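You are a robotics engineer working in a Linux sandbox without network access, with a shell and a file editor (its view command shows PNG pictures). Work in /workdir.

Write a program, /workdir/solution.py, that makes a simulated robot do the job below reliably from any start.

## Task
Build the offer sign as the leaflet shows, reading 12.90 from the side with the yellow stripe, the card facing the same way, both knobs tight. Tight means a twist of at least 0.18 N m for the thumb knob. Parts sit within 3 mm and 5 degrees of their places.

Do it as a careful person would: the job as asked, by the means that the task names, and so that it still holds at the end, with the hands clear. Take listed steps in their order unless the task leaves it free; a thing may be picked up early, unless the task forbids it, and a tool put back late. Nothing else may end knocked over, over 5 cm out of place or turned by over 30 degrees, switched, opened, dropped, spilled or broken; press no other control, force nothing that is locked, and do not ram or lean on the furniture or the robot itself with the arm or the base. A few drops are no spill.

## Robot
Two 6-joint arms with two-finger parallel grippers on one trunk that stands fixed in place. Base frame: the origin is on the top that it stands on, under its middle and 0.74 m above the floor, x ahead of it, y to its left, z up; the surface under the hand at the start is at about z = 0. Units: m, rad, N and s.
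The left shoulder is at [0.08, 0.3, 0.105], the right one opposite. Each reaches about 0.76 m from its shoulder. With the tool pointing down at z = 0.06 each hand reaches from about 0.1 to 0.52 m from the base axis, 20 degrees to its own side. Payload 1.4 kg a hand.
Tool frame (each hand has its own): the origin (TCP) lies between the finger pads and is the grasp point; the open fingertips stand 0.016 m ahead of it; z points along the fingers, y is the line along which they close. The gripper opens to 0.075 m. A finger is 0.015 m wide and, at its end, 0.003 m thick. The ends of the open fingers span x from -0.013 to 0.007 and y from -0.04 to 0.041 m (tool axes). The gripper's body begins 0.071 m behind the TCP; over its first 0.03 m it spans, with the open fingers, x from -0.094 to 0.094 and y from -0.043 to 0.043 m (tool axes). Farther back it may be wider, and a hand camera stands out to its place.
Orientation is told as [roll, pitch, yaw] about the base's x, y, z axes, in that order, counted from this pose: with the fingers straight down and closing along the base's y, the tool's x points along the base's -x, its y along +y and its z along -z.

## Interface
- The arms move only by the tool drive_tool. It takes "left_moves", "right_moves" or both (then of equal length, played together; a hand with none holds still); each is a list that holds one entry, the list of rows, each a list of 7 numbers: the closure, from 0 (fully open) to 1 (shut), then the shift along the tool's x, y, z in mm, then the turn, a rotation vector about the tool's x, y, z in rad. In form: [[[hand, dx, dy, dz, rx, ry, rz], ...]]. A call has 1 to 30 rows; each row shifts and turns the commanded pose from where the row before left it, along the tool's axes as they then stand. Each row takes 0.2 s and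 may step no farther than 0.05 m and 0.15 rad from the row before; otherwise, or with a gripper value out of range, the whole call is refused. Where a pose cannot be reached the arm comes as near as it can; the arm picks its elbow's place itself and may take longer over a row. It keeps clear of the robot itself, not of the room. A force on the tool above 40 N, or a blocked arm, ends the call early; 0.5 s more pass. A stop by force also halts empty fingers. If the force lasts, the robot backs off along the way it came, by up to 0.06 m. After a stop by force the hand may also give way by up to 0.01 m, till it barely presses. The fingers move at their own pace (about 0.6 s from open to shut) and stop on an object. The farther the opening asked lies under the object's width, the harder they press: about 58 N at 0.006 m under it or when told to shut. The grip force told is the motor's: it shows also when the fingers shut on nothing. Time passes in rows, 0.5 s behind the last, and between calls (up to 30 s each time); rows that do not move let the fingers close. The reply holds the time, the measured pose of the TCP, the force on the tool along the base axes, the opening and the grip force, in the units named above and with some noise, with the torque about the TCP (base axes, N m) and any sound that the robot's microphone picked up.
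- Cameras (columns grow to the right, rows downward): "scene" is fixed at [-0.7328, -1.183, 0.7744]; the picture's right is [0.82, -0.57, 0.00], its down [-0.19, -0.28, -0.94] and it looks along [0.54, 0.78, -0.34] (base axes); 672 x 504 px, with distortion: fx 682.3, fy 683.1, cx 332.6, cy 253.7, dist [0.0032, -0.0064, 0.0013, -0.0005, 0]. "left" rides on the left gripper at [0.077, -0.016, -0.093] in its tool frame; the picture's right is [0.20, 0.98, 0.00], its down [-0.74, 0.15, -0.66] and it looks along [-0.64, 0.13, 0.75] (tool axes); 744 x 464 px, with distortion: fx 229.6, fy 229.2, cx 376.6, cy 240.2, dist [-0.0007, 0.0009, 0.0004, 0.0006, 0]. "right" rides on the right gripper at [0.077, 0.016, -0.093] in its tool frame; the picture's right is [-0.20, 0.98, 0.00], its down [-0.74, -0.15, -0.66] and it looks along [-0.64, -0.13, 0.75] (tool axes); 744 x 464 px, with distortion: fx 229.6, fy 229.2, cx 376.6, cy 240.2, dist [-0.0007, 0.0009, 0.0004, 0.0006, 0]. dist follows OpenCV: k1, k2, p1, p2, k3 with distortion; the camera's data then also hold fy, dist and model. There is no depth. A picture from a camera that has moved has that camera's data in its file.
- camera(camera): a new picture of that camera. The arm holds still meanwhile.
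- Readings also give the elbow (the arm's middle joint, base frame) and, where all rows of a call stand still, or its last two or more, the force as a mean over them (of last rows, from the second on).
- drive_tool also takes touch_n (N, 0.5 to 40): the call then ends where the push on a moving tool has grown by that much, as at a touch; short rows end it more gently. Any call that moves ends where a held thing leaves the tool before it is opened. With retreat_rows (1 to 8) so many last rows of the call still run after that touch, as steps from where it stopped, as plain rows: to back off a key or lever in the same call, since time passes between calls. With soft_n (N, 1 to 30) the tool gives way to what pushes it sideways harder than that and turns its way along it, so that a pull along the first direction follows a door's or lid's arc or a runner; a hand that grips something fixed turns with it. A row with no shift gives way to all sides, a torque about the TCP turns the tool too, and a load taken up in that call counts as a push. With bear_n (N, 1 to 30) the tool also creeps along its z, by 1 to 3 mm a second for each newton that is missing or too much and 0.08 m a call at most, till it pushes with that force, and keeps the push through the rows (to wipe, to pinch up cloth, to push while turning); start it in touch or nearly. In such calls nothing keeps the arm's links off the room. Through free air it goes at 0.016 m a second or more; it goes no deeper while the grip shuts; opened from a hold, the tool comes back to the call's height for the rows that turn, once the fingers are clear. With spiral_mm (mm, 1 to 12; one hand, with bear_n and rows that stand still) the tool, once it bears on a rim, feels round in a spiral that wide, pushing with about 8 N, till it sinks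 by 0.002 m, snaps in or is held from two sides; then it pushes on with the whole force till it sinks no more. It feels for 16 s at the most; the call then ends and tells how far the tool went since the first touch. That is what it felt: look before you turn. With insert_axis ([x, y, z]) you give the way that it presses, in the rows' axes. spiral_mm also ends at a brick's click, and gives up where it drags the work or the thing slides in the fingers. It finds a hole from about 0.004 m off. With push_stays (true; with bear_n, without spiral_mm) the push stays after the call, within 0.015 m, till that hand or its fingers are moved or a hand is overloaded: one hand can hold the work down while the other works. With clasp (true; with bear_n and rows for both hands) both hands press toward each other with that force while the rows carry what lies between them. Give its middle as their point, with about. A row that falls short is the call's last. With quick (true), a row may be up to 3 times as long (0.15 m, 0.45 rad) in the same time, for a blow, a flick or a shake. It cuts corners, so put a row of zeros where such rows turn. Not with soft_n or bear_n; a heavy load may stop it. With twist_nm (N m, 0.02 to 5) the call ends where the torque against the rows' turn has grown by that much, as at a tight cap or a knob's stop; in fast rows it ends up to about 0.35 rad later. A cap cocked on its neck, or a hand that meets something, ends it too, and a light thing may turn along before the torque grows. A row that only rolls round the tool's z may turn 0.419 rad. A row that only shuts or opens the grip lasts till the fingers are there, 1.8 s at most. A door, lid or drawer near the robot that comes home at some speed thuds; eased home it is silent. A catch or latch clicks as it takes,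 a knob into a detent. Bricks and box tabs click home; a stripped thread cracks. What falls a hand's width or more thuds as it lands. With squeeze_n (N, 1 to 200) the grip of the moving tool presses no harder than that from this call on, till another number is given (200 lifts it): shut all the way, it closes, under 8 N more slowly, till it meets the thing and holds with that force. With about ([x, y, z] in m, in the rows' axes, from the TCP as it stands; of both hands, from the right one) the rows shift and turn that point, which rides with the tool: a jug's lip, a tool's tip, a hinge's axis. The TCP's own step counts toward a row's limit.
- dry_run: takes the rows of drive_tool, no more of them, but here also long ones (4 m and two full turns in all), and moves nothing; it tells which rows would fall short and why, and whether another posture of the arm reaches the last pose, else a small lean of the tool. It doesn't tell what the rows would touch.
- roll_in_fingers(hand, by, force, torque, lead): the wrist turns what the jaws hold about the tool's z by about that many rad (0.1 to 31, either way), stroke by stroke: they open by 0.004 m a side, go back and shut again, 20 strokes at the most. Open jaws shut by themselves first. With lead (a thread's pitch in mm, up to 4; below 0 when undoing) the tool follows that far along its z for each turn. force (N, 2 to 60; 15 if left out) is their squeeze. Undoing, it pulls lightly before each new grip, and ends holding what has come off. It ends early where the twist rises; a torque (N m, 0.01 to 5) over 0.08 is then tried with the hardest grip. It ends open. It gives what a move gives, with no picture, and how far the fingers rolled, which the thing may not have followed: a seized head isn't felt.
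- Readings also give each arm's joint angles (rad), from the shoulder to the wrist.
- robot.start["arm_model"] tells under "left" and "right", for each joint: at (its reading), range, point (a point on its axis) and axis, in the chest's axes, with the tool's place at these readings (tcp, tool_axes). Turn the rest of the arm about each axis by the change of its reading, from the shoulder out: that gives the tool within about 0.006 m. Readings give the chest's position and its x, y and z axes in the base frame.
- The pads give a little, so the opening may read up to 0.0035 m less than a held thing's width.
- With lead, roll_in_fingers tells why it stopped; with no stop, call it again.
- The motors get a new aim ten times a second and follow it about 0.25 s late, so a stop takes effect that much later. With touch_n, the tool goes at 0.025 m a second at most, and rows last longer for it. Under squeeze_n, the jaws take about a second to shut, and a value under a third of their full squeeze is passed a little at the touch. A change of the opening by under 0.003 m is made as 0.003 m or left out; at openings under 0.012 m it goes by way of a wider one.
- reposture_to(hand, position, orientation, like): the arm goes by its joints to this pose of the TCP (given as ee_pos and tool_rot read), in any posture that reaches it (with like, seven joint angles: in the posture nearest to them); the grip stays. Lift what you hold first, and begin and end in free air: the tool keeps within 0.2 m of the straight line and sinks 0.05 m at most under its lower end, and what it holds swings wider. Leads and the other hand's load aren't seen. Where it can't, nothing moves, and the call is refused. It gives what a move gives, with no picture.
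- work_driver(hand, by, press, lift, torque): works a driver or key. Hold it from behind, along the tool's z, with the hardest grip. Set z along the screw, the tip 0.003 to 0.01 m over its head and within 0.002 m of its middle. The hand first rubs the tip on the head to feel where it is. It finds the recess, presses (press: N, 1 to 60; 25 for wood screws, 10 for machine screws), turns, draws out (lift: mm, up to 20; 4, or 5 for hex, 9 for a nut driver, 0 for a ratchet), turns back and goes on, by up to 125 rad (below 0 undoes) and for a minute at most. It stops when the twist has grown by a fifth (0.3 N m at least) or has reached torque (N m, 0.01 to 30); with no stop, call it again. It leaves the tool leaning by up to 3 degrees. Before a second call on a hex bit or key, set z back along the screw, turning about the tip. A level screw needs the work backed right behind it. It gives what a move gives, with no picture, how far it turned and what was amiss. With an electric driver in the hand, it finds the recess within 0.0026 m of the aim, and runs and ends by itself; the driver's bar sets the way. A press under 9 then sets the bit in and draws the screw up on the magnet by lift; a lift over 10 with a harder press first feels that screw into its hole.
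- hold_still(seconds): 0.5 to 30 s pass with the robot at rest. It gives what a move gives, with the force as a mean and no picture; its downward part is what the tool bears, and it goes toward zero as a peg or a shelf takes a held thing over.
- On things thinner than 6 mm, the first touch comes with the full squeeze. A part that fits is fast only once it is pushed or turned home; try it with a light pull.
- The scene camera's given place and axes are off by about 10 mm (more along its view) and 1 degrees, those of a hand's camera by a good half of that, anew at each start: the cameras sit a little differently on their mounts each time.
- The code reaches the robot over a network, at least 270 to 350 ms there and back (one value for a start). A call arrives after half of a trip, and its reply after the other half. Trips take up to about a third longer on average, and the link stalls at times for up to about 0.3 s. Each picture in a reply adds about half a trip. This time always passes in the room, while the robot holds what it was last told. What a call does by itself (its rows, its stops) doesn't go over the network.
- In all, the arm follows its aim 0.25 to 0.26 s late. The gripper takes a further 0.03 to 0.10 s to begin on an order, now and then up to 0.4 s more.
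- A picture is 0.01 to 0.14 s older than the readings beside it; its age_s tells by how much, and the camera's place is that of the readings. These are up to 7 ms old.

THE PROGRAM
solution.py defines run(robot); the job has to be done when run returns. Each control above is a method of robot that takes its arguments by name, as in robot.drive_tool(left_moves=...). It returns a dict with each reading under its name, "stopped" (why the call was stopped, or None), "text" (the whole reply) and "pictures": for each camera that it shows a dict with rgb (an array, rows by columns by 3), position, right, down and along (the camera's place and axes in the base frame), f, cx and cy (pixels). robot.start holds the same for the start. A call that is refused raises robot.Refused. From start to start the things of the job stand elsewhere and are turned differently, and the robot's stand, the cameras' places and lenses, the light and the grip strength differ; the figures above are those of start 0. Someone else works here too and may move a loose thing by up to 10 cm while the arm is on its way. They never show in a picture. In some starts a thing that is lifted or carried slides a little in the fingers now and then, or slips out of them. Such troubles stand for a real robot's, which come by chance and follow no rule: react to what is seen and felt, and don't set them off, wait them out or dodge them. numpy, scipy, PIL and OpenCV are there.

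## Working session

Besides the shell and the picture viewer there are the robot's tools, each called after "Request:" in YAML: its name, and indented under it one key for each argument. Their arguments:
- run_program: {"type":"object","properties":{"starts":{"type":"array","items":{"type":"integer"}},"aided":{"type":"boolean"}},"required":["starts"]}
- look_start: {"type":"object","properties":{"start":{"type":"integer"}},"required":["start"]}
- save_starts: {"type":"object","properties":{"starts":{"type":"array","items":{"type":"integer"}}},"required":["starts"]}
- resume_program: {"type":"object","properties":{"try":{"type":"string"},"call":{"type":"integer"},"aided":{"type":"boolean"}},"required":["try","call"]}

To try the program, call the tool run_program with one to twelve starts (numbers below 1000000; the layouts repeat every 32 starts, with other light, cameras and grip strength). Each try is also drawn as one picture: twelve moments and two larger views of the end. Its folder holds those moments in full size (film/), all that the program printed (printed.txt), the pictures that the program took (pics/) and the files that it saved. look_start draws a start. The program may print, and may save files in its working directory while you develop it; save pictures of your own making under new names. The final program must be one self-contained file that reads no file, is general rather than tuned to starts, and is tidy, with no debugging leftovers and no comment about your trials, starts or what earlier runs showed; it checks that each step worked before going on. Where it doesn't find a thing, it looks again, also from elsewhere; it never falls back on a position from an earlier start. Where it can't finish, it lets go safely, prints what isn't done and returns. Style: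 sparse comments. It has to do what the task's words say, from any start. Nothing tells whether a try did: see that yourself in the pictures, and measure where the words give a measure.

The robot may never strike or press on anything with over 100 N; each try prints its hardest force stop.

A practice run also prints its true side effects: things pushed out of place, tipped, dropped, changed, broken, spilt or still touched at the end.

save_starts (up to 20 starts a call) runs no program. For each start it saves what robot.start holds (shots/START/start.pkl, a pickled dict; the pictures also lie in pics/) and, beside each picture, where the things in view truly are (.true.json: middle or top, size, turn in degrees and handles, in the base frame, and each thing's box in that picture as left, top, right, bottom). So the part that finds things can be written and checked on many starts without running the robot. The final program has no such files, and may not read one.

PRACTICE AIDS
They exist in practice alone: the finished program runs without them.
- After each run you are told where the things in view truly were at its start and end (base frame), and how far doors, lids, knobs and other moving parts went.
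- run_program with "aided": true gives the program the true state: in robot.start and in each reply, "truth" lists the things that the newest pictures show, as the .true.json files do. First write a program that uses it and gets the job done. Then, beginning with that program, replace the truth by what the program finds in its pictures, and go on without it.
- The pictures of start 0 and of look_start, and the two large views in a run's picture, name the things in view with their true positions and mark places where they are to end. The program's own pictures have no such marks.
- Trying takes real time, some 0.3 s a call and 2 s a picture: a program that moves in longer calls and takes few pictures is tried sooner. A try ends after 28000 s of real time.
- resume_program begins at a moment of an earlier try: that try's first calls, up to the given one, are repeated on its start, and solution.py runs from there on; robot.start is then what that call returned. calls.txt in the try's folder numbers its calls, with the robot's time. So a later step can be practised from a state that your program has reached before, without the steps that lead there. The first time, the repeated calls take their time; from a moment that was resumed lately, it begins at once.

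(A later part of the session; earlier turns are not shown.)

```bash
cd /workdir && cat src/m_handle.py
```

```text
# ---------------------------------------------------------------- picking up and putting down

IN_HAND = np.array([1.5, 0.3, 1.5, 10, 30, 10]) * 1e-3
SLIDING = np.array([6, 0.3, 6, 15, 130, 15]) * 1e-3
SEATED = np.array([1, 0.7, 1, 10, 5, 10]) * 1e-3
UNSEATED = np.array([2, 2, 4, 40, 25, 25]) * 1e-3
PADS = frame(TIP)
WIGGLES = 0.002, 0.0035, 0.005


def foot_points(shape):
    return grid([-0.5, 0.5], [0], [-0.5]) * shape.size


class Handler(Grasper):
    """Takes parts up and brings them to their seats, guided by the cameras."""

    def __init__(self, robot):
        super().__init__(robot)
        self.built, self.trusted, self.unread = set(), set(), set()
        self.tried, self.lost, self.taken_from = [], [], None

    def stand_off(self, arm, T, lift):
        """A posture that keeps the tool by about lift above T."""
        inward = unit((arm.home - pos(T)) * [1, 1, 0])
        ways = np.array([EZ, EZ + 0.5 * inward, EZ + inward, 0.6 * EZ, 0.6 * EZ + inward, 0.3 * EZ])
        q = arm.solve(shifted(T, lift * ways))
        q = q[within_limits(q)]
        q = q[self.clearance(arm, q, arm.gap, self.obstacles([arm.held]), self.load_of(arm)) > 0.015]
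        return q[0] if len(q) else arm.solve(T)

    def loose_things(self):
        return [thing for thing in self.known() if not thing.arm and thing.T[2, 3] < LYING
                and thing not in (self.base, self.leaflet, *self.built, *self.stowed)]

    def check_table(self, arm, target):
        """Look whether the target, and the loose things about it, are still in their places."""
        loose = [thing for thing in self.loose_things()
                 if norm(pos(thing.T) - pos(target.T)) < 0.13 + thing.shape.size[0] / 2]
        picture = self.snap(arm)
        self.take_in(picture, skip=loose)
        shares = {thing: self.locate(thing, [picture], thing.scatter(ON_TABLE)) for thing in loose}
        note("check", [min(shares[thing], default=-1) for thing in sorted(loose, key=lambda t: t is not target)], target)
        for thing in loose:
            if min(shares[thing], default=1) < (0.35 if thing is target else 0.2) and thing not in self.trusted:
                raise Astray(thing)

    def approach(self, arm, thing, grasp):
        """Bring the open fingers around a thing, looking at it on the way."""
        def entry():
            T = self.way_out(arm, thing, thing.T, thing.T @ grasp, arm.gap)
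            if T is None:
                raise Trouble(f"no way in to the {thing.name}")
            return T

        self.go(arm, self.stand_off(arm, entry(), max(0.075 - apply(entry(), TIP)[2], 0.03)))
        self.check_table(arm, thing)
        self.go(arm, arm.solve(entry()))
        self.check_table(arm, thing)
        start = arm.tool()
        self.drive.line(arm, thing.T @ grasp, push=0)
        if norm(pos(arm.tool()) - pos(thing.T @ grasp)) > 0.011:
            self.drive.line(arm, start, push=0)
            raise Trouble(f"the hand does not get to the {thing.name}")

    def pinch(self, arm, thing, grasp, width):
        """Shut the fingers on the thing between them; False, with the hand drawn back, if they miss it."""
        self.look(arm)
        note("at", None, thing)
        for tolerance in (0.0012, 0.003):
            self.drive.settle(arm, thing.pose() @ grasp, TIP[None], tolerance, tries=3)
            note("residual", apply(inv(thing.pose() @ grasp), apply(arm.tool(), TIP)) - TIP, None)
        self.drive.grip(arm, 0, 30 if thing in (self.card, *self.tiles) else 200)
        note("gap", arm.gap, None)
        if not max(width - 0.005, width / 3) < arm.gap < width + 0.003:
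            self.drive.grip(arm, max(width, arm.gap) + OPENING)
            self.withdraw(arm, thing)
            return False
        slip = between(PADS, inv(arm.tool()) @ thing.pose() @ grasp @ PADS) * [1, 0, 1, 0, 1, 0]
        self.put(thing, nudged(PADS, slip) @ inv(grasp @ PADS), IN_HAND, arm, TIP)
        arm.held, arm.held_gap = thing, arm.gap
        return True

    def fetch(self, thing, plan):
        arm = plan.arm
        self.tried.append((arm, thing.T @ plan.grasp))
        self.park(self.other(arm))
        self.drive.grip(arm, plan.width + OPENING)
        self.approach(arm, thing, plan.grasp)
        self.taken_from, lift = thing.T, self.lift_for(arm, thing)
        if not self.pinch(arm, thing, plan.grasp, plan.width):
            raise Astray(thing)
        self.stowed = [each for each in self.stowed if each is not thing]
        self.drive.line(arm, shifted(arm.tool(), lift))
        self.look(arm)
        note("lifted", None, thing)

    def hand_over(self, arm, meeting):
        """Hold a thing out, let the other hand take it, and draw back."""
        thing, taker = arm.held, self.other(arm)
        self.go(arm, self.drive.reach(arm, [meeting.place() @ inv(thing.T)])[0])
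        self.drive.grip(taker, meeting.width + OPENING)
        self.look_with_both(arm, thing)
        self.go(taker, self.drive.reach(taker, [thing.pose() @ meeting.grasp @ BACKING[-1]])[0])
        for backing in BACKING[[2, 0]]:
            self.look_with_both(arm, thing)
            self.drive.line(taker, thing.pose() @ meeting.grasp @ backing, push=0)
        if not self.pinch(taker, thing, meeting.grasp, meeting.width):
            raise Trouble(f"the {taker.name} hand misses the {thing.name}")
        arm.held = None
        self.drive.grip(arm, arm.gap + OPENING)
        self.drive.line(arm, arm.tool() @ BACKING[-1])
        self.park(arm)

    def watch(self, arm, seat):
        """Bring the other arm's camera to where it sees the held thing meet its seat, across this arm's view."""
        thing, watcher = arm.held, self.other(arm)
        corners = grid([-0.5, 0, 0.5], [-0.5, 0.5], [-0.5, 0, 0.5]) * (thing.shape.size + 0.004)
        points = np.vstack([apply(thing.pose(), corners), *apply(seat.poses()[[0, 1]], corners[::3] + 0.004 * EZ)])
        own_ray = unit(pos(arm.tool() @ arm.lens()) - points.mean(0))

        def merit(shown, rays, q):
            ray = rays.mean(1)
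            return (3.5 * shown.mean(1) * ramp(norm(ray), 0.75, 0.2) * (0.3 + 0.7 * norm(np.cross(unit(ray), own_ray)))
                    * ramp(unit(ray)[:, 2], 1.2, 0.7) * ramp(pos(watcher.tool(q))[:, 2], 0.04, 0.16))

        centres, radii = arm.balls(self.drive.reach(arm, seat.poses()[[0, -1]] @ inv(thing.T)), FULL_GAP)
        taboo = [(frame(centre), np.full(3, radius))
                 for balls in centres for centre, radius in zip(balls, radii) if radius > 0.015]
        q, worth = self.viewpoint(watcher, points, merit, [thing], taboo)
        note("watch", worth, None)
        if worth > 0.3:
            self.visit(watcher, q)

    def look_with_both(self, arm, thing):
        """Measure a thing that is held, or has just been let go, with both cameras. Gives the shares that they find."""
        keep(self, arm, thing)
        pictures = [self.snap(each) for each in (self.other(arm), arm)]
        pictures = [picture for picture in pictures if agreement(self.take_in(picture, skip=[thing])) > 0.45]
        if thing.arm:
            self.loosen(thing, thing.scatter(IN_HAND / 2, TIP))
        shares = self.locate(thing, pictures, thing.scatter(SLIDING, TIP) if thing.arm else thing.scatter(UNSEATED))
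        note("both", shares, thing)
        return shares

    def align(self, arm, seat):
        thing = arm.held
        points = foot_points(thing.shape)
        for _ in range(4):
            self.look_with_both(arm, thing)
            T = seat.poses()[0]
            if norm((apply(thing.pose(), points) - apply(T, points)) * [1, 1, 0.3]).max() < 0.0009:
                break
            self.drive.settle(arm, T @ inv(thing.T), apply(thing.T, points), 0.0007)

    def above(self, arm, T):
        """How far the held thing's foot is above where it would be at T."""
        points = foot_points(arm.held.shape)
        return (apply(arm.held.pose(), points) - apply(T, points))[:, 2].mean()

    def wiggle(self, arm, T, radius, depth=0.004):
        """Circle the held thing about its place, bearing down lightly, so that it drops in where it fits."""
        thing = arm.held
        level = shifted(T, (self.above(arm, T) - depth) * EZ)
        angles = np.arange(29) * np.pi / 4 + RNG.uniform(0, 2 * np.pi)
        size = np.interp(np.arange(29), [0, 20, 24, 28], [0.2, 1, 1, 0]) * radius
        moves = np.zeros((29, 6))
        moves[:, :3] = size[:, None] * rot(2, angles)[..., 0] * [0.5 if thing in self.tiles else 1, 1, 1] @ axes(T).T
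        moves[:, 5] = size * np.sin(0.37 * angles) * min(1 / thing.shape.size[0], 12)
        self.drive.follow(arm, self.drive.reach(arm, nudged(level, moves) @ inv(thing.T)), push=0, rest=1)

    def work_in(self, arm, T):
        """Wiggle the held thing down to T, in wider circles while it does not sink, and against its drift."""
        lowest, misses, drift = self.above(arm, T), 0, np.zeros(3)
        while self.above(arm, T) > 0.003:
            if misses == len(WIGGLES):
                raise Trouble(f"the {arm.held.name} does not go in")
            drift = np.clip(drift + (pos(arm.held.pose()) - pos(T)) * [0.5, 0.5, 0], -0.003, 0.003)
            self.wiggle(arm, shifted(T, -drift), WIGGLES[misses])
            note(" wiggled", self.above(arm, T), arm.held)
            misses += 1
            if self.above(arm, T) < lowest - 0.0015:
                lowest, misses = self.above(arm, T), 0

    def lower(self, arm, seat):
        thing = arm.held
        for k in range(1, len(seat.path)):
            T = seat.poses()[k]
            self.drive.line(arm, shifted(T, -0.002 * EZ * (seat.path[k, 2] == 0)) @ inv(thing.T), 0.002, push=0)
            if seat.path[k, 0] != seat.path[k - 1, 0] and seat.path[k, 2] > 0:
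                self.drive.settle(arm, T @ inv(thing.T), apply(thing.T, foot_points(thing.shape)), 0.0012, tries=3)
            note("down %.3f" % seat.path[k][2], self.above(arm, T), thing)
            self.work_in(arm, T)

    def back_out(self, arm, seat):
        """Lift the held thing straight off a seat that it is on, and draw it out sideways if it comes in so."""
        way, offset = pos(seat.poses()[[0, -1]]) - pos(arm.held.pose())
        for step in (max(way[2], 0) * EZ, way * [1, 1, 0] * (seat.path[0, 1] != 0)):
            if norm(offset[:2]) < 0.02 and norm(step) > 0.002:
                self.drive.line(arm, shifted(arm.tool(), step), 0.003, push=0)

    def withdraw(self, arm, thing):
        T = self.way_out(arm, thing, thing.pose(), arm.tool(), arm.gap, alone=False)
        self.drive.line(arm, shifted(arm.tool(), -0.025 * arm.tool()[:3, 2]) if T is None else T)

    def unhand(self, arm, T, spread=ON_TABLE):
        self.put(arm.held, T, spread)
        arm.held = None

    def release(self, arm, T, spread):
        thing = arm.held
        self.unhand(arm, T, spread)
        self.drive.grip(arm, arm.gap + OPENING + 0.002)
        self.withdraw(arm, thing)

    def insert(self, arm, seat):
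        """Put the held thing into its seat, let go, and see that it has stayed there."""
        thing = arm.held
        self.back_out(arm, seat)
        self.go(arm, self.stand_off(arm, seat.poses()[0] @ inv(thing.T), 0.025))
        self.watch(arm, seat)
        self.look_with_both(arm, thing)
        self.go(arm, self.drive.reach(arm, [seat.poses()[0] @ inv(thing.T)])[0])
        self.align(arm, seat)
        self.lower(arm, seat)
        along = apply(inv(seat.place()), pos(thing.pose())) * EX if thing in self.tiles else np.zeros(3)
        self.release(arm, seat.place() @ frame(along), SEATED)
        for tile in self.built.intersection(self.tiles) if thing in self.tiles else ():
            self.loosen(tile, np.outer(*2 * [np.r_[0.0015 * tile.T[:3, 0], 0, 0, 0]]))
        shares = self.look_with_both(arm, thing) or [0]
        if max(shares) < 0.72 and np.mean(shares) < (0.45 if thing in self.knobs else 0.55):
            raise Astray(thing)

    def set_down(self, arm, seat):
        thing = arm.held
        self.go(arm, self.stand_off(arm, seat.poses()[0] @ inv(thing.T), 0.02))
        self.watch(arm, seat)
        self.look_with_both(arm, thing)
        self.go(arm, self.drive.reach(arm, [seat.poses()[0] @ inv(thing.T)])[0])
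        self.drive.line(arm, shifted(seat.poses()[-1], -0.002 * EZ) @ inv(thing.T), 0.003, push=0)
        self.release(arm, seat.place(), ON_TABLE)
        self.check_table(arm, thing)
```

```bash
cd /workdir && cat src/n_seats.py src/r_job.py src/z_run.py
```

```text
# ---------------------------------------------------------------- where the parts go

TILE_PLACES = dict(zip(PRICE, np.array([-63.5, -30, -3.5, 23.5, 60.5]) * MM))
FEET = {POST: 0.014, TILE_RAIL: 0.04, CARD_RAIL: 0.094, CARD: 0.105, TOP_RAIL: 0.162, KNOB: 0.179}
FEET.update(dict.fromkeys(TILES.values(), 0.048))
SHOULDER, STUD_TOP, KNOB_HOME = 0.162, 0.184, 0.184


def place(shape, x=0, yaw=0):
    """A part's place in the frame of the base."""
    return frame((x, 0, FEET[shape] + (shape.size[2] - BASE.size[2]) / 2), rot(2, yaw))


def rises(*heights):
    return np.outer(heights, EZ)


def post_seats(base, x):
    return [Seat(base, place(POST, x, yaw), rises(0.03, 0.015, 0)) for yaw in np.arange(4) * QUARTER]


def rail_seats(base, shape, drops):
    heights = np.r_[STUD_TOP + np.array([0.007, -0.007]), SHOULDER - np.arange(0.007, 0.2, 0.025)]
    heights -= FEET[shape]
    return [Seat(base, place(shape, 0, yaw), rises(*heights[heights > drop + 0.004], drop), 25 * drop)
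            for yaw in (0, np.pi) for drop in drops]


def tile_seats(rail, mark):
    """A tile comes in clear of its inner neighbour, from above or from a side, and closes up to it.

    The outer ones push the row together till they drop into the groove, and then slide back to its ends.
    """
    shape, x = TILES[mark], TILE_PLACES[mark]
    clear, push = 0.007 * np.sign(x) * (mark != "."), -0.001 * np.sign(x) * (mark in "10")
    local = inv(place(TILE_RAIL)) @ place(shape, x)
    end = [(clear, 0, 0.01), (push, 0, 0.01), (push, 0, 0)] + [(-1.5 * push, 0, 0)] * (mark in "10")
    return [Seat(rail, local, [(clear, 0, 0.056), *end]),
            *(Seat(rail, local, [(clear, y, 0.014), (clear, y / 2, 0.014), *end], 0.7) for y in (-0.034, 0.034))]


def card_seats(rail):
    return [Seat(rail, inv(place(CARD_RAIL)) @ place(CARD), rises(0.014, 0))]


def knob_seats(base, x):
    return [Seat(base, place(KNOB, x, yaw), rises(0.012, 0)) for yaw in np.arange(12) * np.pi / 6]


def holder_seats(holder, shape):
    return [Seat(holder, frame(spot, rot(2, yaw)), rises(0.03, 0.015, 0)) for spot in IN_HOLDER.get(shape, ())
            for yaw in np.arange(0, 4, 1 if shape is POST else 2) * QUARTER]
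# ---------------------------------------------------------------- the job

class Builder(Raker):
    """Takes the leaflet's steps in their order, and sorts out what goes wrong on the way."""

    def sits(self, thing, seats):
        """Whether a thing lies in one of the seats. Tiles have play along their groove until the row is full."""
        if thing.T is None or thing.arm:
            return False
        errors = np.array([between(np.eye(4), inv(seat.place()) @ thing.T) for seat in seats])
        if thing.shape is KNOB:
            errors[:, 2], errors[:, 5] = np.maximum(errors[:, 2], 0), 0
        if thing in self.tiles:
            errors[:, 0] *= 0.2
        return ((abs(errors[:, :3]).max(1) < 0.003) & (norm(errors[:, 3:]) < 0.08)).any()

    def relocate(self, things, guesses):
        """Find things that have been moved, missed or dropped."""
        first, was, arm = things[0], things[0].pose(), things[0].arm
        if arm:
            self.unhand(arm, was)
            self.drive.line(arm, shifted(arm.tool(), -0.015 * arm.tool()[:3, 2]))
        if arm or was[2, 3] > LYING:
            self.tumbled.add(first)
        self.find_again(things, guesses)
        if first.T is not None and norm(pos(first.T) - pos(was)) < 0.006:
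            self.trusted.add(first)
        for thing in self.loose_things():
            if thing in things and (thing in self.tumbled or thing.T[2, 2] < 0.9):
                self.tumbled.add(thing)
                self.examine(thing)
        self.unread.update(thing for thing in things if thing.name[-1] in PRICE)
        note("found", None, first)

    def seat_for(self, arm, seats):
        """The seat that suits the way a thing now lies in the fingers; None if none does."""
        costs = [seat.cost + self.hold_costs(arm, arm.held, seat.poses())[0] for seat in seats]
        return seats[np.argmin(costs)] if min(costs, default=np.inf) < np.inf else None

    def put_away(self, arm):
        """Set the held thing down where it rests safely: in the holder if it came from there, else on the table."""
        thing = arm.held
        self.park(self.other(arm))
        seat = self.seat_for(arm, [seat for seat in holder_seats(self.holder, thing.shape)
                                   if all(norm(pos(seat.place()) - pos(each.T)) > 0.02 for each in self.stowed)])
        if seat:
            self.insert(arm, seat)
            self.stowed.append(thing)
            return
        for turns, path in itertools.product(stances_of(thing.shape), (LIFT, LIFT + 0.005 * EZ)):
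            spots = np.array([*self.free_spots(thing, turns), self.taken_from])
            spots = spots[pos(spots)[:, 2] < 0.03]
            costs = self.hold_costs(arm, thing, lifted(spots, path))[:, 0] + 3 * norm(pos(spots) - pos(thing.pose()))
            if costs.min(initial=np.inf) < np.inf:
                return self.set_down(arm, Seat(self.base, inv(self.base.T) @ spots[costs.argmin()], path, final=False))
        raise Failure(f"there is no place to set the {thing.name} down")

    def row_stands(self):
        """Whether the last two pictures still show the fitted tiles in their groove."""
        for tile in self.built.intersection(self.tiles):
            if max(self.locate(tile, self.pictures[-2:], tile.scatter(SEATED)), default=1) < 0.3:
                self.built.remove(tile)
                self.lost.append(tile)
        return not self.lost

    def carry(self, thing, plan, seats):
        """Bring a thing that has just been lifted to its seat; if it won't go in, set it down again.

        A black part that has tumbled and twice fails to go in is taken to be upside down.
        """
        arm, seat = plan.arm, plan.seat
        if isinstance(seat, Meeting):
            self.hand_over(arm, seat)
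            arm, seat = thing.arm, self.seat_for(thing.arm, seats)
        for attempt in range(4):
            if seat is None:
                break
            try:
                return self.insert(arm, seat) if seat.final else self.set_down(arm, seat)
            except Trouble as trouble:
                note("trouble: %s" % trouble, None, thing)
                if isinstance(trouble, Astray) or not arm.held:
                    raise
            self.back_out(arm, seat)
            self.loosen(thing, thing.scatter(IN_HAND, TIP))
            self.look_with_both(arm, thing)
            if thing in self.tiles and not self.row_stands():
                self.put_away(arm)
                raise RowUpset("the tiles do not stay in their places")
            self.park(self.other(arm))
            if attempt % 2 and thing in self.tumbled and thing.shape.colour == DARK:
                middle = frame(thing.shape.boxes[0, :3])
                thing.T = thing.T @ middle @ frame(R=rot(0, np.pi)) @ inv(middle)
            seat = self.seat_for(arm, seats)
        self.put_away(arm)

    def install(self, thing, seats, only_nearer=False):
        self.trusted, self.tried, self.least_room = set(), [], TIGHTEST
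        self.built.discard(thing)
        places = [seat.place() for seat in seats[:1] + holder_seats(self.holder, thing.shape)[::4]]
        for _ in range(14):
            try:
                if self.lost:
                    self.relocate(self.lost, places if self.lost[0] is thing else [self.lost[0].pose()])
                    self.lost = []
                if thing.T is None:
                    raise Failure(f"the {thing.name} is nowhere to be seen")
                if thing.arm:
                    self.put_away(thing.arm)
                if thing in self.unread and self.read_again(thing):
                    self.unread.remove(thing)
                if only_nearer and self.in_reach_later(thing):
                    return
                if self.sits(thing, seats):
                    if thing.shape is KNOB:
                        self.tighten(thing)
                    return self.built.add(thing)
                by_table = only_nearer or thing in self.unread
                plan = self.plan(thing, seats, by_table)
                note("plan", None if plan is None else [plan.cost, plan.arm.side, plan.seat.final, plan.seat.path[-1, 2]], thing)
                if plan:
                    self.fetch(thing, plan)
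                    self.carry(thing, plan, [] if by_table else seats)
                    self.pictures = self.pictures[-1:]
                elif stroke := self.best_stroke(thing):
                    self.lost = self.rake(thing, stroke)
                elif self.least_room > GRAZING:
                    self.least_room = GRAZING
                else:
                    raise OutOfReach(f"the {thing.name} is out of reach")
            except Trouble as trouble:
                note("trouble: %s" % trouble, None, thing)
                if isinstance(trouble, Astray):
                    self.lost = [trouble.thing]
        raise Failure(f"the {thing.name} could not be fitted")

    def in_reach_later(self, thing):
        """Whether a thing could still be grasped with the sign in the way."""
        poses = {part: self.base.T @ place(part.shape) for part in (self.card, *self.rails)}
        poses.update({post: self.base.T @ place(POST, x * MM) for post, x in zip(self.posts, (-SPAN, SPAN))})
        now = {part: part.T for part in poses}
        for part in poses.keys() - {thing}:
            part.T = poses[part]
        count = sum(np.isfinite(self.fetch_costs(arm, thing)).sum() for arm in self.arms)
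        for part in now:
            part.T = now[part]
        return count >= 6

    def gather(self):
        """Bring nearer beforehand what the growing sign would put out of reach."""
        for thing in (*self.rails, *self.knobs):
            seats = knob_seats(self.base, SPAN * MM) if thing in self.knobs else rail_seats(self.base, thing.shape, [0])
            with suppress(OutOfReach):
                self.install(thing, seats, only_nearer=True)

    def fit_rail(self, rail, drops):
        self.install(rail, rail_seats(self.base, rail.shape, drops))
        if rail.T[:3, 0] @ self.base.T[:3, 0] < 0:
            rail.T = rail.T @ frame(R=rot(2, np.pi))

    def fit_pair(self, things, seats_at):
        """Fit two like parts at the sign's two ends, each at the end that it is nearer to."""
        for thing, x in zip(sorted(things, key=lambda thing: pos(thing.T) @ self.base.T[:3, 0]), (-SPAN * MM, SPAN * MM)):
            self.install(thing, seats_at(self.base, x))

    def fit_tiles(self):
        """Fill the row from its middle, then read it once more."""
        row = {tile: tile_seats(self.rails[0], mark) for mark in ".2910" for tile in self.tiles if tile.name[-1] == mark}
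        for _ in range(4):
            with suppress(RowUpset):
                for tile, seats in row.items():
                    self.install(tile, seats)
                for tile in row:
                    self.read_again(tile)
                if all(self.sits(tile, seats) for tile, seats in row.items()):
                    return
        raise Failure("the tiles do not stay in their places")

    def find_parts(self):
        self.survey()
        missing = [thing.name for thing in self.things if thing.T is None and thing not in (self.leaflet, *self.tiles)]
        if missing:
            raise Failure("not to be seen: " + ", ".join(missing))
        self.read_tiles()

    def steps(self):
        tile_rail, card_rail, top_rail = self.rails
        return [("finding the parts", self.find_parts),
                ("drawing far parts nearer", self.gather),
                ("the posts", partial(self.fit_pair, self.posts, post_seats)),
                ("the tile rail", partial(self.fit_rail, tile_rail, (0, 0.01, 0.02, 0.035, 0.06))),
                ("the price", self.fit_tiles),
                ("the card rail", partial(self.fit_rail, card_rail, (0, 0.015))),
                ("the card", lambda: self.install(self.card, card_seats(card_rail))),
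                ("the top rail", partial(self.fit_rail, top_rail, (0,))),
                ("the knobs", partial(self.fit_pair, self.knobs, knob_seats))]

    def let_go(self, arm):
        """Lower the held thing till it touches something, and open the fingers there."""
        height = apply(arm.held.pose(), arm.held.shape.rim)[:, 2].min()
        with suppress(Trouble):
            self.drive.line(arm, shifted(arm.tool(), -height * EZ), push=0, touch_n=12)
        self.unhand(arm, arm.held.pose())
        self.drive.grip(arm, arm.gap + OPENING)

    def clear_hand(self, arm):
        """Set down what a hand holds and take the hand away; whether that worked."""
        for attempt in range(4):
            with suppress(Failure):
                if arm.has_lost():
                    self.unhand(arm, arm.held.pose())
                if attempt >= 2:
                    if arm.held:
                        self.let_go(arm)
                    self.drive.rise(arm)
                if arm.held:
                    self.put_away(arm)
                self.park(arm)
                return True
        return False

    def clear_hands(self):
        for arm in sorted(self.arms, key=lambda arm: arm.held is None):
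            if not self.clear_hand(arm):
                print(f"Not done: taking the {arm.name} hand away")
def run(robot):
    job = Builder(robot)
    steps = job.steps()
    try:
        while steps:
            steps[0][1]()
            steps.pop(0)
        print("The sign is built.")
    except Exception as error:
        print(f"Not done: {', '.join(name for name, _ in steps)} ({error})")
    job.clear_hands()
```

```bash
cd /workdir && cat src/k_grasp.py
```

```text
# ---------------------------------------------------------------- choosing a grasp

TIP = np.array([0, 0, 0.016])
PAD = grid(np.linspace(-0.006, 0.006, 4), [0], np.linspace(0, 0.015, 5))
HAND_CORNERS = np.array([TIP, (-0.091, 0, -0.053), (0.105, 0, -0.1), (0, 0.045, -0.07), (0, -0.045, -0.07)])
OPENING, TIGHTEST, GRAZING = 0.012, 0.005, 0.002
# The hand reaches farthest where it leans until its camera nearly meets the table.
LEANS = np.radians(np.r_[0:360:7.5, 48, 50, -48, -50])


class Grasps:
    """Poses of the tool in a part's frame, with the width between the fingers and a cost for each."""

    def __init__(self, shape):
        found = []
        for face, (across, centre, half, tips) in enumerate(self.faces(shape)):
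            spins = across @ rot(1, LEANS) @ DOWN
            turns = np.concatenate([spins, spins @ rot(2, np.pi)])
            for tip in centre + tips @ across.T:
                tools = frame(tip - turned(turns, TIP), turns)
                share = (abs((apply(tools, PAD) - centre) @ across) <= half).all(-1).mean(1)
                found += [(tools[k], 2 * half[1], 0.8 * (1 - share[k]) + 2.5 * norm(tip), face * len(turns) + k)
                          for k in np.flatnonzero(share > 0.4)]
        poses, widths, costs, kinds = map(np.array, zip(*found))
        boxes = [(frame(box[:3]), box[3:]) for box in shape.boxes]
        palm = np.vstack([PALM, PALM * [1, -1, 1, 1]])
        fits = gaps_to_boxes(apply(poses, palm[:, :3]), palm[:, 3], boxes).min(1) > 0.01
        self.poses, self.widths, self.costs, self.kinds = poses[fits], widths[fits], costs[fits], kinds[fits]
        self.central = self.various(norm(apply(self.poses, TIP) - shape.boxes[0, :3]), None)

    def various(self, costs, count):
        """The cheapest grasps that differ in their direction."""
        order = np.argsort(costs)[:np.isfinite(costs).sum()]
        return order[np.sort(np.unique(self.kinds[order], return_index=True)[1])][:count]

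    @staticmethod
    def faces(shape):
        """Pairs of faces to pinch: their axes (y across), centre, half size and places for the fingertips."""
        centre, half = shape.boxes[0, :3], shape.boxes[0, 3:]
        if shape is KNOB:
            for across in rot(2, np.arange(18) * np.pi / 18):
                yield across, centre, np.array([0.014, 0.014, 0.0075]), grid([0], [0], [-0.005, -0.007, 0])
        elif shape is POST:
            for across in rot(2, np.array([0, QUARTER])):
                yield across, centre, half, grid([-0.004, 0, 0.004], [0], np.arange(-0.025, 0.062, 0.017))
        elif shape is CARD:
            yield np.eye(3), centre, half, grid(np.arange(-4, 5) * 0.017, [0], [0.017, 0.004, -0.01])
        elif shape.size[0] > 0.1:
            yield np.eye(3), centre, half, grid(np.linspace(-0.11, 0.11, 21), [0], np.array([3.2, 5, 7]) * MM - half[2])
            yield rot(0, QUARTER), centre, half[[0, 2, 1]], grid(np.linspace(-0.087, 0.087, 7), [0], [-0.004, 0.004])
        else:
            heights = [-0.012, -0.002, 0.007, 0.013]
            yield np.eye(3), centre, half, np.vstack([grid(spaced(2 * half[0], 0.009, 1), [0], heights),
                                                      grid(spaced(2 * half[0] - 0.005, 0.0045, 1), [0], [0.0155])])
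            yield rot(2, QUARTER), centre, half[[1, 0, 2]], grid([-0.003, 0, 0.003], [0], heights)


@cache
def grasps_of(shape):
    return Grasps(shape)


Plan = namedtuple("Plan", "cost arm grasp width seat")
LIFT = np.array([0.028 * EZ, 0 * EZ])
BACKING = frame(np.outer([0, 0.015, 0.035, 0.06], -EZ))


class Seat:
    """Where a part is let go, in the frame of what bears it, and the offsets by which it gets there."""

    def __init__(self, bearer, local, path=LIFT, cost=0, final=True):
        self.bearer, self.local, self.path, self.cost, self.final = bearer, local, np.array(path), cost, final

    def place(self):
        return self.bearer.T @ self.local

    def poses(self):
        return self.bearer.T @ shifted(self.local, self.path)


class Meeting(Seat):
    """A place in the air where the other hand takes a part over, with the given grasp."""

    def __init__(self, base, T, grasp, width):
        super().__init__(base, inv(base.T) @ T, final=False)
        self.grasp, self.width = grasp, width


def room_between(arms, tools, gaps):
    """How far two arms stay apart while either of them backs off from its tool's pose."""
    postures = np.array([arm.solve(tool @ BACKING) for arm, tool in zip(arms, tools)])
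    if not within_limits(postures, 0.1).all():
        return 0
    (first, radii), (second, _) = (arm.balls(q, gap) for arm, q, gap in zip(arms, postures, gaps))
    radii = radii + 0.012 * (np.arange(len(radii)) >= 2 * len(FINGER))
    return min(gaps_to_balls(first, radii, second[0], radii).min(), gaps_to_balls(second, radii, first[0], radii).min())


def lifted(T, path=LIFT):
    return np.array([shifted(T, lift) for lift in path])


class Grasper(Seeker):
    """Finds grasps that serve both where a part is and where it has to go."""

    least_room = TIGHTEST

    def lift_for(self, arm, thing):
        """Straight up, or a little inward too for what lies on the table at arm's length."""
        inward = (arm.home - pos(thing.T)) * [1, 1, 0]
        return LIFT[0] + 0.008 * unit(inward) * (norm(inward) > 0.58 and thing.T[2, 3] < 0.03)

    def fetch_costs(self, arm, thing):
        return self.hold_costs(arm, thing, lifted(thing.T, [self.lift_for(arm, thing), 0 * EZ]))

    def hold_costs(self, arm, thing, path, among=slice(None)):
        """What it costs to hold a thing with each of the grasps all along a path; inf if it can't be."""
        grasps, boxes = grasps_of(thing.shape), self.obstacles([thing])
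        poses, widths = (inv(thing.T)[None], arm.gap) if thing.arm else (grasps.poses[among], grasps.widths[among])
        tools = path[..., None, :, :] @ poses
        widths = np.broadcast_to(widths, tools.shape[1:-2]).ravel()
        stages = tools.reshape(len(path), -1, 4, 4)
        costs = np.where(stages[0, :, 2, 2] > 0.05, np.inf, 0)
        for stage in stages:
            left = np.flatnonzero(costs < np.inf)
            costs[left[~within_limits(arm.solve(stage[left]))]] = np.inf
        for stage, opening in [(stages[-1], OPENING)] + [(stage, 0) for stage in stages]:
            left = np.flatnonzero(costs < np.inf)
            q = arm.solve(stage[left])
            room = self.clearance(arm, q, widths[left] + opening, boxes, working=True, alone=True)
            slack = np.minimum(np.minimum(q - LOW, HIGH - q).min(1), (q[:, 2] - ELBOW_BEND - 0.15) / 2)
            far = ramp(norm(pos(stage[left])[:, :2] - arm.home[:2]), 0.3, 0.7)
            cost = 1.5 * ramp(room, 0.02, TIGHTEST) ** 2 + ramp(slack, 0.25, 0.04) ** 2 + 0.6 * far
            costs[left] = np.where(room > self.least_room, np.maximum(costs[left], cost), np.inf)
        return costs.reshape(tools.shape[1:-2])

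    def way_out(self, arm, thing, T, tool, gap, alone=True):
        """A tool pose clear of a thing at T, with a free straight way to it from the given one."""
        boxes = self.obstacles([thing]) + thing.boxes(T)
        along, back = tool[:3, 0], -tool[:3, 2]
        clearance = partial(self.clearance, arm, gap=gap, boxes=boxes, alone=alone)
        least = min(TIGHTEST, clearance(arm.solve(tool[None]), working=True)[0] - 0.001)
        best = None, 0.007
        for way in (unit(EZ + back), back, EZ, unit(back + along), unit(back - along), along, -along):
            poses = shifted(tool, np.arange(1, 9)[:, None] * 0.01 * way)
            q = arm.solve(poses)
            count = np.cumprod(within_limits(q, 0.02)).sum()
            count = np.cumprod(clearance(q[:count], working=True) > least).sum()
            for pose, room in zip(poses, clearance(q[:count])):
                if room > best[1] + 0.001:
                    best = pose, room
                if room > 0.018:
                    return pose
        return best[0]

    def best_plan(self, thing, options):
        """The cheapest of (cost, arm, grasp's index, seat) whose approach and retreat are free too."""
        grasps = grasps_of(thing.shape)

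        def serves(arm, k, T=thing.T):
            tool = T @ grasps.poses[k]
            if self.way_out(arm, thing, T, tool, grasps.widths[k] + OPENING) is None:
                return False
            return gap_to_feet(arm, arm.solve(tool[None]))[0] > 0.03 or self.drive.allows(arm, arm.solve(tool))

        fetches = cache(serves)
        options = sorted((option for option in options if option[0] < np.inf), key=lambda option: option[0])
        for cost, arm, k, seat in itertools.islice((option for option in options if fetches(*option[1:3])), 60):
            if serves(arm, k, seat.poses()[-1]):
                return Plan(cost, arm, grasps.poses[k], grasps.widths[k], seat)
        return None

    def free_spots(self, thing, turns, count=500, shared=False):
        """Poses in which a thing can be set down on the table, clear of all else; shared ones lie between the arms."""
        places = grid(np.arange(0.02, 0.62, 0.01), np.arange(-0.7, 0.7, 0.01), [0])
        reach = np.array([norm(places - arm.home) for arm in self.arms])
        places = places[self.vacant(places + 0.005 * EZ, 0.06) & (reach.max(0) < 0.62 if shared else reach.min(0) < 0.5)]
        rests = RNG.choice(thing.shape.resting(turns), 4000)
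        poses = frame(RNG.choice(places, 4000), rot(2, RNG.uniform(0, 2 * np.pi, 4000))) @ rests
        room = gaps_to_boxes(apply(poses, thing.shape.rim), 0, self.obstacles([thing])).min(1)
        return poses[room > (0.014 if shared else 0.022)][:count]

    def onward_costs(self, thing, spots, ahead, regrasps):
        """What it costs to go on from each spot, by way of so many other spots at most; ahead tells it for each grasp."""
        grasps, onward, tables = grasps_of(thing.shape), np.full(len(spots), np.inf), []
        above = (apply(spots[:30, None] @ grasps.poses, HAND_CORNERS)[..., 2].min(-1) > 0.001).any(0)
        for arm, costs in ahead.items():
            costs = np.where(above, costs, np.inf)
            among = np.r_[grasps.various(costs, 10), RNG.permutation(np.flatnonzero(costs < np.inf))[:12],
                          RNG.permutation(grasps.central[above[grasps.central]])[:60 * regrasps]]
            tables.append((costs[among], grasps.costs[among] + 3, self.hold_costs(arm, thing, lifted(spots), among)))
        for straight, again, holds in tables * (1 + 2 * regrasps):
            held = np.minimum(straight, again + (onward[:, None] + holds).min(0, initial=np.inf) if regrasps else np.inf)
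            onward = np.minimum(onward, (held + holds).min(1, initial=np.inf))
        return onward

    def misgivings(self, arm, tools):
        """Extra cost for grasps like those that have been tried already."""
        return sum(ramp(norm(between(tool, tools) * [8, 8, 8, 1, 1, 1]), 0.6, 0.1) for each, tool in self.tried if each is arm)

    def plan(self, thing, seats, by_table=False):
        """A plan that takes a thing to one of seats, or else one that sets it down where it is fewer grasps from them."""
        grasps = grasps_of(thing.shape)
        fetch = {arm: grasps.costs + self.misgivings(arm, thing.T @ grasps.poses) + self.fetch_costs(arm, thing)
                 for arm in self.arms}
        bring = {arm: np.array([seat.cost + self.hold_costs(arm, thing, seat.poses()) for seat in seats])
                 for arm in self.arms}
        totals = {arm: fetch[arm] + bring[arm].min(0) for arm in self.arms}
        direct = self.best_plan(thing, [(totals[arm][k], arm, k, seats[bring[arm][:, k].argmin()])
                                        for arm in self.arms for k in np.argsort(totals[arm])[:60] if not by_table])
        ahead = {arm: grasps.costs + costs.min(0) for arm, costs in bring.items()}
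        upright, floor = thing.T[2, 2] > 0.9, min(map(np.min, ahead.values()))
        if thing.shape in IN_HOLDER and upright or direct and direct.cost < floor + 1.3:
            return direct
        if min(map(np.min, fetch.values())) == np.inf:
            return None
        usual, any_way = stances_of(thing.shape)
        by_spots, by_air = partial(self.table_options, thing, fetch, ahead), self.meeting_options(thing, fetch, ahead)
        if upright:
            detours = by_spots(usual, 0), by_spots(usual, 2), by_spots(usual, 2), by_air
        else:
            detours = by_spots(usual, 0), by_air, by_spots(np.vstack([usual, usual, any_way]), 2)
        for options in itertools.chain(*detours):
            plan = self.best_plan(thing, [o for o in options if not direct or o[0] + 0.5 < 2 * direct.cost])
            if plan or direct:
                return plan or direct
        return direct

    def table_options(self, thing, fetch, ahead, turns, regrasps):
        """Batches of options to set a thing down, the handiest spots first."""
        spots = np.vstack([self.free_spots(thing, turns, 500 - 125 * regrasps),
                           self.free_spots(thing, turns, 75 * regrasps, shared=True)])
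        onward = self.onward_costs(thing, spots, ahead, regrasps)
        handy = np.argsort(onward)[:np.isfinite(onward).sum()]
        for k in range(0, len(handy), 60):
            yield self.set_down_options(thing, fetch, spots[handy[k:k + 60]], 2 * onward[handy[k:k + 60]])

    def meeting_options(self, thing, fetch, ahead):
        """Batches of options to pass a thing to the other hand, so that this can stand it on the table, or seat it too."""
        grasps, spots = grasps_of(thing.shape), self.free_spots(thing, stances_of(thing.shape)[0], 30)
        for _ in range(3):
            options = []
            for arm, taker in (self.arms, self.arms[::-1]):
                first, seating, standing = (grasps.various(costs + RNG.uniform(0, 1, len(costs)), count) for costs, count
                                            in ((fetch[arm], 24), (ahead[taker], 12), (grasps.costs, 100)))
                second = np.r_[seating, standing]
                rested = self.hold_costs(taker, thing, lifted(spots), second).min(0, initial=np.inf)
                onward = rested + np.minimum(ahead[taker][second], grasps.costs[second] + 1)
                kept = np.argsort(onward)[:30]
                options += self.meetings(arm, thing, first, second[kept], fetch[arm][first, None] + onward[kept])
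            yield options

    def meetings(self, arm, thing, first, second, costs):
        """For each pair of a giver's and a taker's grasp, the option with the best place to meet at."""
        grasps, arms = grasps_of(thing.shape), (arm, self.other(arm))
        poses = frame(RNG.uniform([0.22, -0.1, 0.18], [0.48, 0.1, 0.38], (1500, 3)),
                      Rotation.from_quat(RNG.normal(size=(1500, 4))).as_matrix())
        giving, taking = (self.hold_costs(each, thing, poses[None], among) for each, among in zip(arms, (first, second)))
        totals = costs + giving[:, :, None] + taking[:, None]
        for a, b in np.argwhere(totals.min(0) < np.inf):
            pair, k = [first[a], second[b]], totals[:, a, b].argmin()
            room = room_between(arms, poses[k] @ grasps.poses[pair], grasps.widths[pair] + OPENING)
            if room > TIGHTEST:
                yield (totals[k, a, b] + 3 * ramp(room, 0.03, TIGHTEST), arm, pair[0],
                       Meeting(self.base, poses[k], grasps.poses[pair[1]], grasps.widths[pair[1]]))

    def set_down_options(self, thing, fetch, spots, costs):
        seats, options = [Seat(self.base, inv(self.base.T) @ spot, final=False) for spot in spots], []
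        for arm in self.arms:
            among = grasps_of(thing.shape).various(fetch[arm], 50)
            totals = costs[:, None] + fetch[arm][among] + self.hold_costs(arm, thing, lifted(spots), among)
            options += [(totals[i, k], arm, among[k], seats[i]) for i, k in np.argwhere(totals < np.inf)]
        return options
```

```bash
cd /workdir && cat src/g_sight.py
```

```text
# ---------------------------------------------------------------- finding things

def agreement(shares):
    """How well a picture bears out what is believed; 1 where it shows too little to tell."""
    shares = [share for share in shares.values() if share is not None]
    return np.mean(shares) if len(shares) > 2 else 1


class Sight(Belief):
    """Finds things in pictures and feeds what it measures to the filter."""

    def boxes(self, skip=()):
        return FIXTURES + [box for thing in self.known() if thing not in skip for box in thing.boxes()]

    def open_view(self, picture, skip=()):
        """1 where neither the robot nor a known thing is in the picture."""
        view, cube = picture.free.copy(), grid(*3 * [np.linspace(-1, 1, 9)])
        bodies = [apply(T, cube * (half + 0.001)) for T, half in self.boxes(skip)]
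        bodies += [ball[:3] + 1.1 * ball[3] * unit(cube[::7]) for ball in picture.balls]
        for points in map(partial(apply, inv(picture.pose())), bodies):
            points = points[points[:, 2] > 0.02 + abs(points[:, :2]).max(1) / 4]
            if len(points):
                cv2.fillConvexPoly(view, cv2.convexHull(picture.pixels(points).round().astype(np.int32)), 0)
        return view

    def fit(self, picture, thing, cov, tries=2):
        """The best fit of a thing within cov of where it is expected; None if it is hidden."""
        prior, boxes = thing.pose(), self.boxes([thing])
        outline = Outline(picture, thing.shape, prior, boxes)
        if len(outline.points) < 10 or outline.shown < 0.2:
            return None
        fits, moves = [outline.refine(edge_search([outline], prior, cov), prior, cov)], outline.project(prior)[2]
        if norm(moves @ root(cov)).max() < 5 or thing.shape.colour == METAL:
            return fits[0]
        view, precision = self.open_view(picture, [thing]), np.linalg.inv(cov + 1e-12 * np.eye(6))
        near = np.linalg.inv(precision + moves.T @ moves / len(moves) / 2.5 ** 2)

        def score(poses):
            match, shown = colour_match(picture, thing.shape, poses, view)
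            steps = between(prior, poses)
            return match * ramp(shown, 0, 0.4) - 0.004 * (steps @ precision * steps).sum(1)

        for _ in range(tries):
            scatter = RNG.normal(size=(600, 6)) * RNG.uniform(0, 1.3, (600, 1)) @ root(cov).T
            T = climb(score, nudged(prior, scatter), root(cov), (0.4, 0.25, 0.15, 0.1, 0.06))[0]
            outline = Outline(picture, thing.shape, T, boxes)
            if len(outline.points) >= 10 and outline.shown >= 0.2:
                fits.append(outline.refine(edge_search([outline], T, near), prior, cov))
        return max(fits, key=lambda fit: fit.support)

    def track(self, picture, thing, need=0.55):
        """Measure a thing where it is expected. Gives the share of its edges found, None if it is hidden."""
        J = self.seen_from(picture, thing)
        cov = J @ self.cov @ J.T
        fit = self.fit(picture, thing, cov)
        if fit is None:
            return None
        surprise = fit.pull @ np.linalg.pinv(fit.information + fit.information @ cov @ fit.information, 1e-9) @ fit.pull
        support = fit.support * (surprise < 40)
        if support >= need:
            self.correct(J, fit.information, fit.pull)
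        return support

    def take_in(self, picture, things=None, skip=()):
        """Measure things where they are expected; if few show there, allow that the arm has given way more than usual."""
        self.wander(picture.arm, picture.q)
        things, drift = [thing for thing in things or self.known() if thing not in skip], picture.arm.slots[DRIFT]
        before = self.snapshot()
        shares = {thing: self.track(picture, thing) for thing in things}
        if agreement(shares) < 0.62:
            first = self.snapshot()
            self.restore(before)
            self.cov[drift, drift] += (5 * CAL_SPREAD[DRIFT]) ** 2
            again = {thing: self.track(picture, thing, need=0.65) for thing in things}
            if agreement(again) > agreement(shares) + 0.1:
                return again
            self.restore(first)
        return shares

    def locate(self, thing, pictures, slack):
        """Measure a thing that may have jumped within slack. Gives the shares of the pictures that show it.

        A jump counts only if it explains all pictures together clearly better.
        """
        def score(shares):
            return np.mean([0.5 if share is None else share for share in shares])

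        before = self.snapshot()
        shares = [self.track(picture, thing) for picture in pictures]
        best = score(shares) + 0.15, shares, self.snapshot()
        for order in itertools.permutations(pictures) if min(score([share]) for share in shares) < 0.7 else ():
            self.restore(before)
            self.loosen(thing, slack)
            for picture in order:
                self.track(picture, thing, need=0.62)
            shares = [fit and fit.support for fit in (self.fit(picture, thing, SNUG) for picture in pictures)]
            if score(shares) > max(best[0], 0.58):
                best = score(shares), shares, self.snapshot()
        self.restore(best[2])
        return [share for share in best[1] if share is not None]

    def learn_lens(self, picture):
        """Find where the camera sits from a picture of the open fingers against a blurred room."""
        arm, fingers = picture.arm, self.add("fingers", open_fingers(picture.arm.side))
        self.put(fingers, np.eye(4), np.zeros(6), arm)
        picture.free = np.ones_like(picture.free)
        guesses = np.outer(np.arange(-0.036, 0.05, 0.005), np.r_[arm.lens()[:3, 2], 0, 0, 0])

        def support(guess, need=np.inf):
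            arm.cal[LENS] = guess
            return self.track(picture, fingers, need=need) or 0

        shares = np.convolve([support(guess) for guess in guesses], [0.5, 1, 0.5], "same")
        tries = itertools.product((0.85, 0.75, 0.65), range(4), guesses[np.argsort(-shares)[:3]])
        found = any(support(guess, need) >= need for need, _, guess in tries)
        self.things.remove(fingers)
        if not found:
            raise Failure(f"the {arm.name} camera does not show its fingers")

    def from_above(self, shape, pictures, views, height, centre, radius, cell):
        """The shape's colour on a level plane, as all pictures show it together."""
        steps = np.arange(-radius, radius, cell)
        points = np.stack(np.broadcast_arrays(centre[0] + steps[:, None], centre[1] + steps, height), -1)
        total, weights = np.zeros((2, len(steps), len(steps)), np.float32)
        for picture, view in zip(pictures, views):
            seen = apply(inv(picture.pose()), points)
            u = picture.pixels(seen)
            weight = picture.lookup(view, u) / norm(seen) ** 3
            total += weight * picture.tint(shape.colour, u)
            weights += weight
        return points, total / (weights + 0.5), (weights > 0).astype(np.float32)

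    def polish(self, shape, poses, pictures, views):
        """The pose near the given ones that the pictures' colours bear out best, and its score."""
        merit = [colour_match(picture, shape, poses, view)[1].mean()
                 / norm(pos(picture.pose()) - pos(poses).mean(0)) for picture, view in zip(pictures, views)]
        chosen = np.argsort(merit)[::-1][:5]

        def score(poses):
            fits, shown = np.moveaxis([colour_match(pictures[k], shape, poses, views[k]) for k in chosen], 1, 0)
            return (fits * shown).sum(0) / (shown.sum(0) + 0.15)

        step = np.diag([0.005, 0.005, 0, 0, 0, min(0.008 / shape.size.max(), 0.2)])
        return climb(score, poses, step, (1.5, 1, 0.5, 0.3), keep=6)

    def hunt(self, shape, pictures, allowed, centre, radius, turns=UPRIGHT, tries=6):
        """Poses on the table at which the pictures show a shape, with their scores."""
        views, cell, seeds = [self.open_view(picture) for picture in pictures], 0.004, []
        for rest in shape.resting(turns):
            size = abs(axes(rest)) @ shape.size
            points, plan, covered = self.from_above(shape, pictures, views, 0.7 * size[2], centre, radius, cell)
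            yaws = np.arange(0, np.pi, 0.09 if size.max() > 0.1 else 0.4)
            responses = np.array([footprint_response(plan, covered, size, yaw, cell) for yaw in yaws])
            best = responses.max(0) * allowed(points)
            peaks = np.argwhere((best > 0.1) & (best == cv2.dilate(best, np.ones((9, 9), np.uint8))))
            seeds += [(best[i, j], frame(points[i, j] * [1, 1, 0], rot(2, yaws[responses[:, i, j].argmax()])) @ rest)
                      for i, j in peaks]
        spins = rot(2, np.arange(0, 2 * np.pi, np.pi if shape.size.max() > 0.1 else np.pi / 8))
        return [self.polish(shape, frame(pos(seed), spins @ axes(seed)), pictures, views)
                for _, seed in sorted(seeds, key=lambda seed: -seed[0])[:tries]]

    def nearest_views(self, T, pictures, count):
        """The pictures that show a place from nearest."""
        def merit(picture):
            return in_sight(picture, apply(T, 0.01 * np.eye(3)), FIXTURES).mean() / norm(pos(picture.pose()) - pos(T))
        return sorted(pictures, key=merit, reverse=True)[:count]

    def sharpen(self, shape, T, pictures):
        """The pose on the table near T at which the edges fit several pictures at once."""
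        for spread in (0.007, 0.0025):
            outlines = [Outline(picture, shape, T, self.boxes()) for picture in self.nearest_views(T, pictures, 6)]
            outlines = [outline for outline in outlines if len(outline.points) >= 10]
            if outlines:
                T = edge_search(outlines, T, np.diag([spread, spread, 0, 0, 0, min(spread / shape.size.max(), 0.1)]) ** 2)
        return T

    def support(self, thing, T, pictures, spread=FOUND):
        """The share of a thing's edges that the pictures would show if it stood at T."""
        self.put(thing, T, spread)
        shares = [self.track(picture, thing, need=np.inf) for picture in self.nearest_views(T, pictures, 4)]
        thing.T = None
        return np.mean([share for share in shares if share is not None] or 0)

    def settle_on(self, thing, T, pictures, spread=FOUND):
        self.put(thing, T, spread)
        for picture in self.nearest_views(T, pictures, 6):
            self.take_in(picture, [thing])

    def find_base(self, picture):
        """The base by its yellow stripe, in one picture of a camera whose place is only roughly known."""
        count, labels = cv2.connectedComponents(((picture.colours[YELLOW] > 20) * picture.free).astype(np.uint8))
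        best = None, 0
        for label in range(1, count):
            spots = picture.on_plane(np.argwhere(labels == label)[:, ::-1], 0.015)[:, :2]
            if len(spots) < 80 or not np.isfinite(spots).all() or spots[:, 0].mean() > 0.47:
                continue
            middle = spots.mean(0)
            spread, directions = np.linalg.eigh(np.cov(spots.T))
            width, length = np.sqrt(12 * spread)
            if 0.09 < length < 0.15 and 0.01 < width < 0.026:
                yaws = np.arctan2(*directions[::-1, 1]) + np.array([0, np.pi])
                poses = frame(np.r_[middle, 0], rot(2, yaws)) @ frame((0, 0.035, 0.018))
                hit = climb(lambda T: np.prod(colour_match(picture, BASE, T, picture.free), 0), poses,
                            np.diag([0.005, 0.005, 0.008, 0.03, 0.03, 0.04]), (1, 1, 0.6, 0.35, 0.2))
                if hit[1] > best[1] and abs(wrap(yaw_of(hit[0]) + QUARTER)) < 1.4:
                    best = hit
        return best


def footprint_response(plan, covered, size, yaw, cell):
    """How much a rectangle at each place of a plan stands out from the strip around it."""
    half = int(norm(size[:2]) / 2 / cell) + 5
    steps = np.arange(-half, half + 1) * cell
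    local = abs(np.stack(np.broadcast_arrays(steps[:, None], steps), -1) @ rot(2, yaw)[:2, :2])
    outside = (local - size[:2] / 2).max(-1)
    means = []
    for region in (outside < 0, (outside > 0.004) & (outside < 0.014)):
        kernel = (region / region.sum()).astype(np.float32)
        share = cv2.filter2D(covered, -1, kernel)
        means.append(cv2.filter2D(plan, -1, kernel) / np.maximum(share, 0.05))
    return (means[0] - means[1]) * ramp(share, 0.2, 0.6)


class Calibration:
    """Sightings of the base, each fitted by itself, from which both arms are worked out at once."""

    def __init__(self, sight, base):
        self.sight, self.base, self.sightings = sight, base, []
        self.prior, self.moved = sight.cov.copy(), np.zeros(len(sight.cov))

    def add(self, picture):
        J = self.sight.seen_from(picture, self.base)
        fits = [self.sight.fit(picture, self.base, J @ cov @ J.T, 3) for cov in (self.prior, self.sight.cov)]
        fit = max(filter(None, fits), key=lambda fit: fit.support, default=None)
        if fit is None or fit.support < 0.5:
            return False
        camera = twists(axes(picture.pose()), np.zeros(3))
        noise = np.linalg.inv(camera.T @ fit.information @ camera + 10 * np.eye(6))
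        self.sightings.append((picture, inv(picture.pose()) @ fit.T, noise))
        return picture in self.solve()

    def solve(self):
        """Least squares, leaving out sightings that the others contradict. Gives the pictures kept."""
        kept, rounds = list(self.sightings), 0
        drift = np.concatenate([arm.slots[DRIFT] for arm in self.sight.arms])
        while rounds < 3:
            H = np.array([self.sight.seen_from(picture, self.base) for picture, _, _ in kept])
            cameras = [twists(axes(picture.pose()), np.zeros(3)) for picture, _, _ in kept]
            noises = [camera @ noise @ camera.T + J * self.prior[drift, drift] @ J.T
                      for camera, (_, _, noise), J in zip(cameras, kept, H[..., drift])]
            H[..., drift] = 0
            H = np.vstack(H)
            misses = np.concatenate([between(self.base.T, picture.pose() @ T) for picture, T, _ in kept])
            precision = np.linalg.inv(H @ self.prior @ H.T + block_diag(*noises))
            pulls = precision @ (misses + H @ self.moved)
            self.sight.shift(self.prior @ H.T @ pulls - self.moved)
            self.moved, rounds = self.prior @ H.T @ pulls, rounds + 1
            oddness = [pulls[k] @ np.linalg.solve(precision[np.ix_(k, k)], pulls[k])
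                       for k in np.arange(len(H)).reshape(-1, 6)]
            if rounds > 1 and max(oddness) > 35 and len(kept) > 1:
                del kept[np.argmax(oddness)]
                rounds = 1
        self.sight.cov = self.prior - self.prior @ H.T @ precision @ H @ self.prior
        return [picture for picture, _, _ in kept]
```

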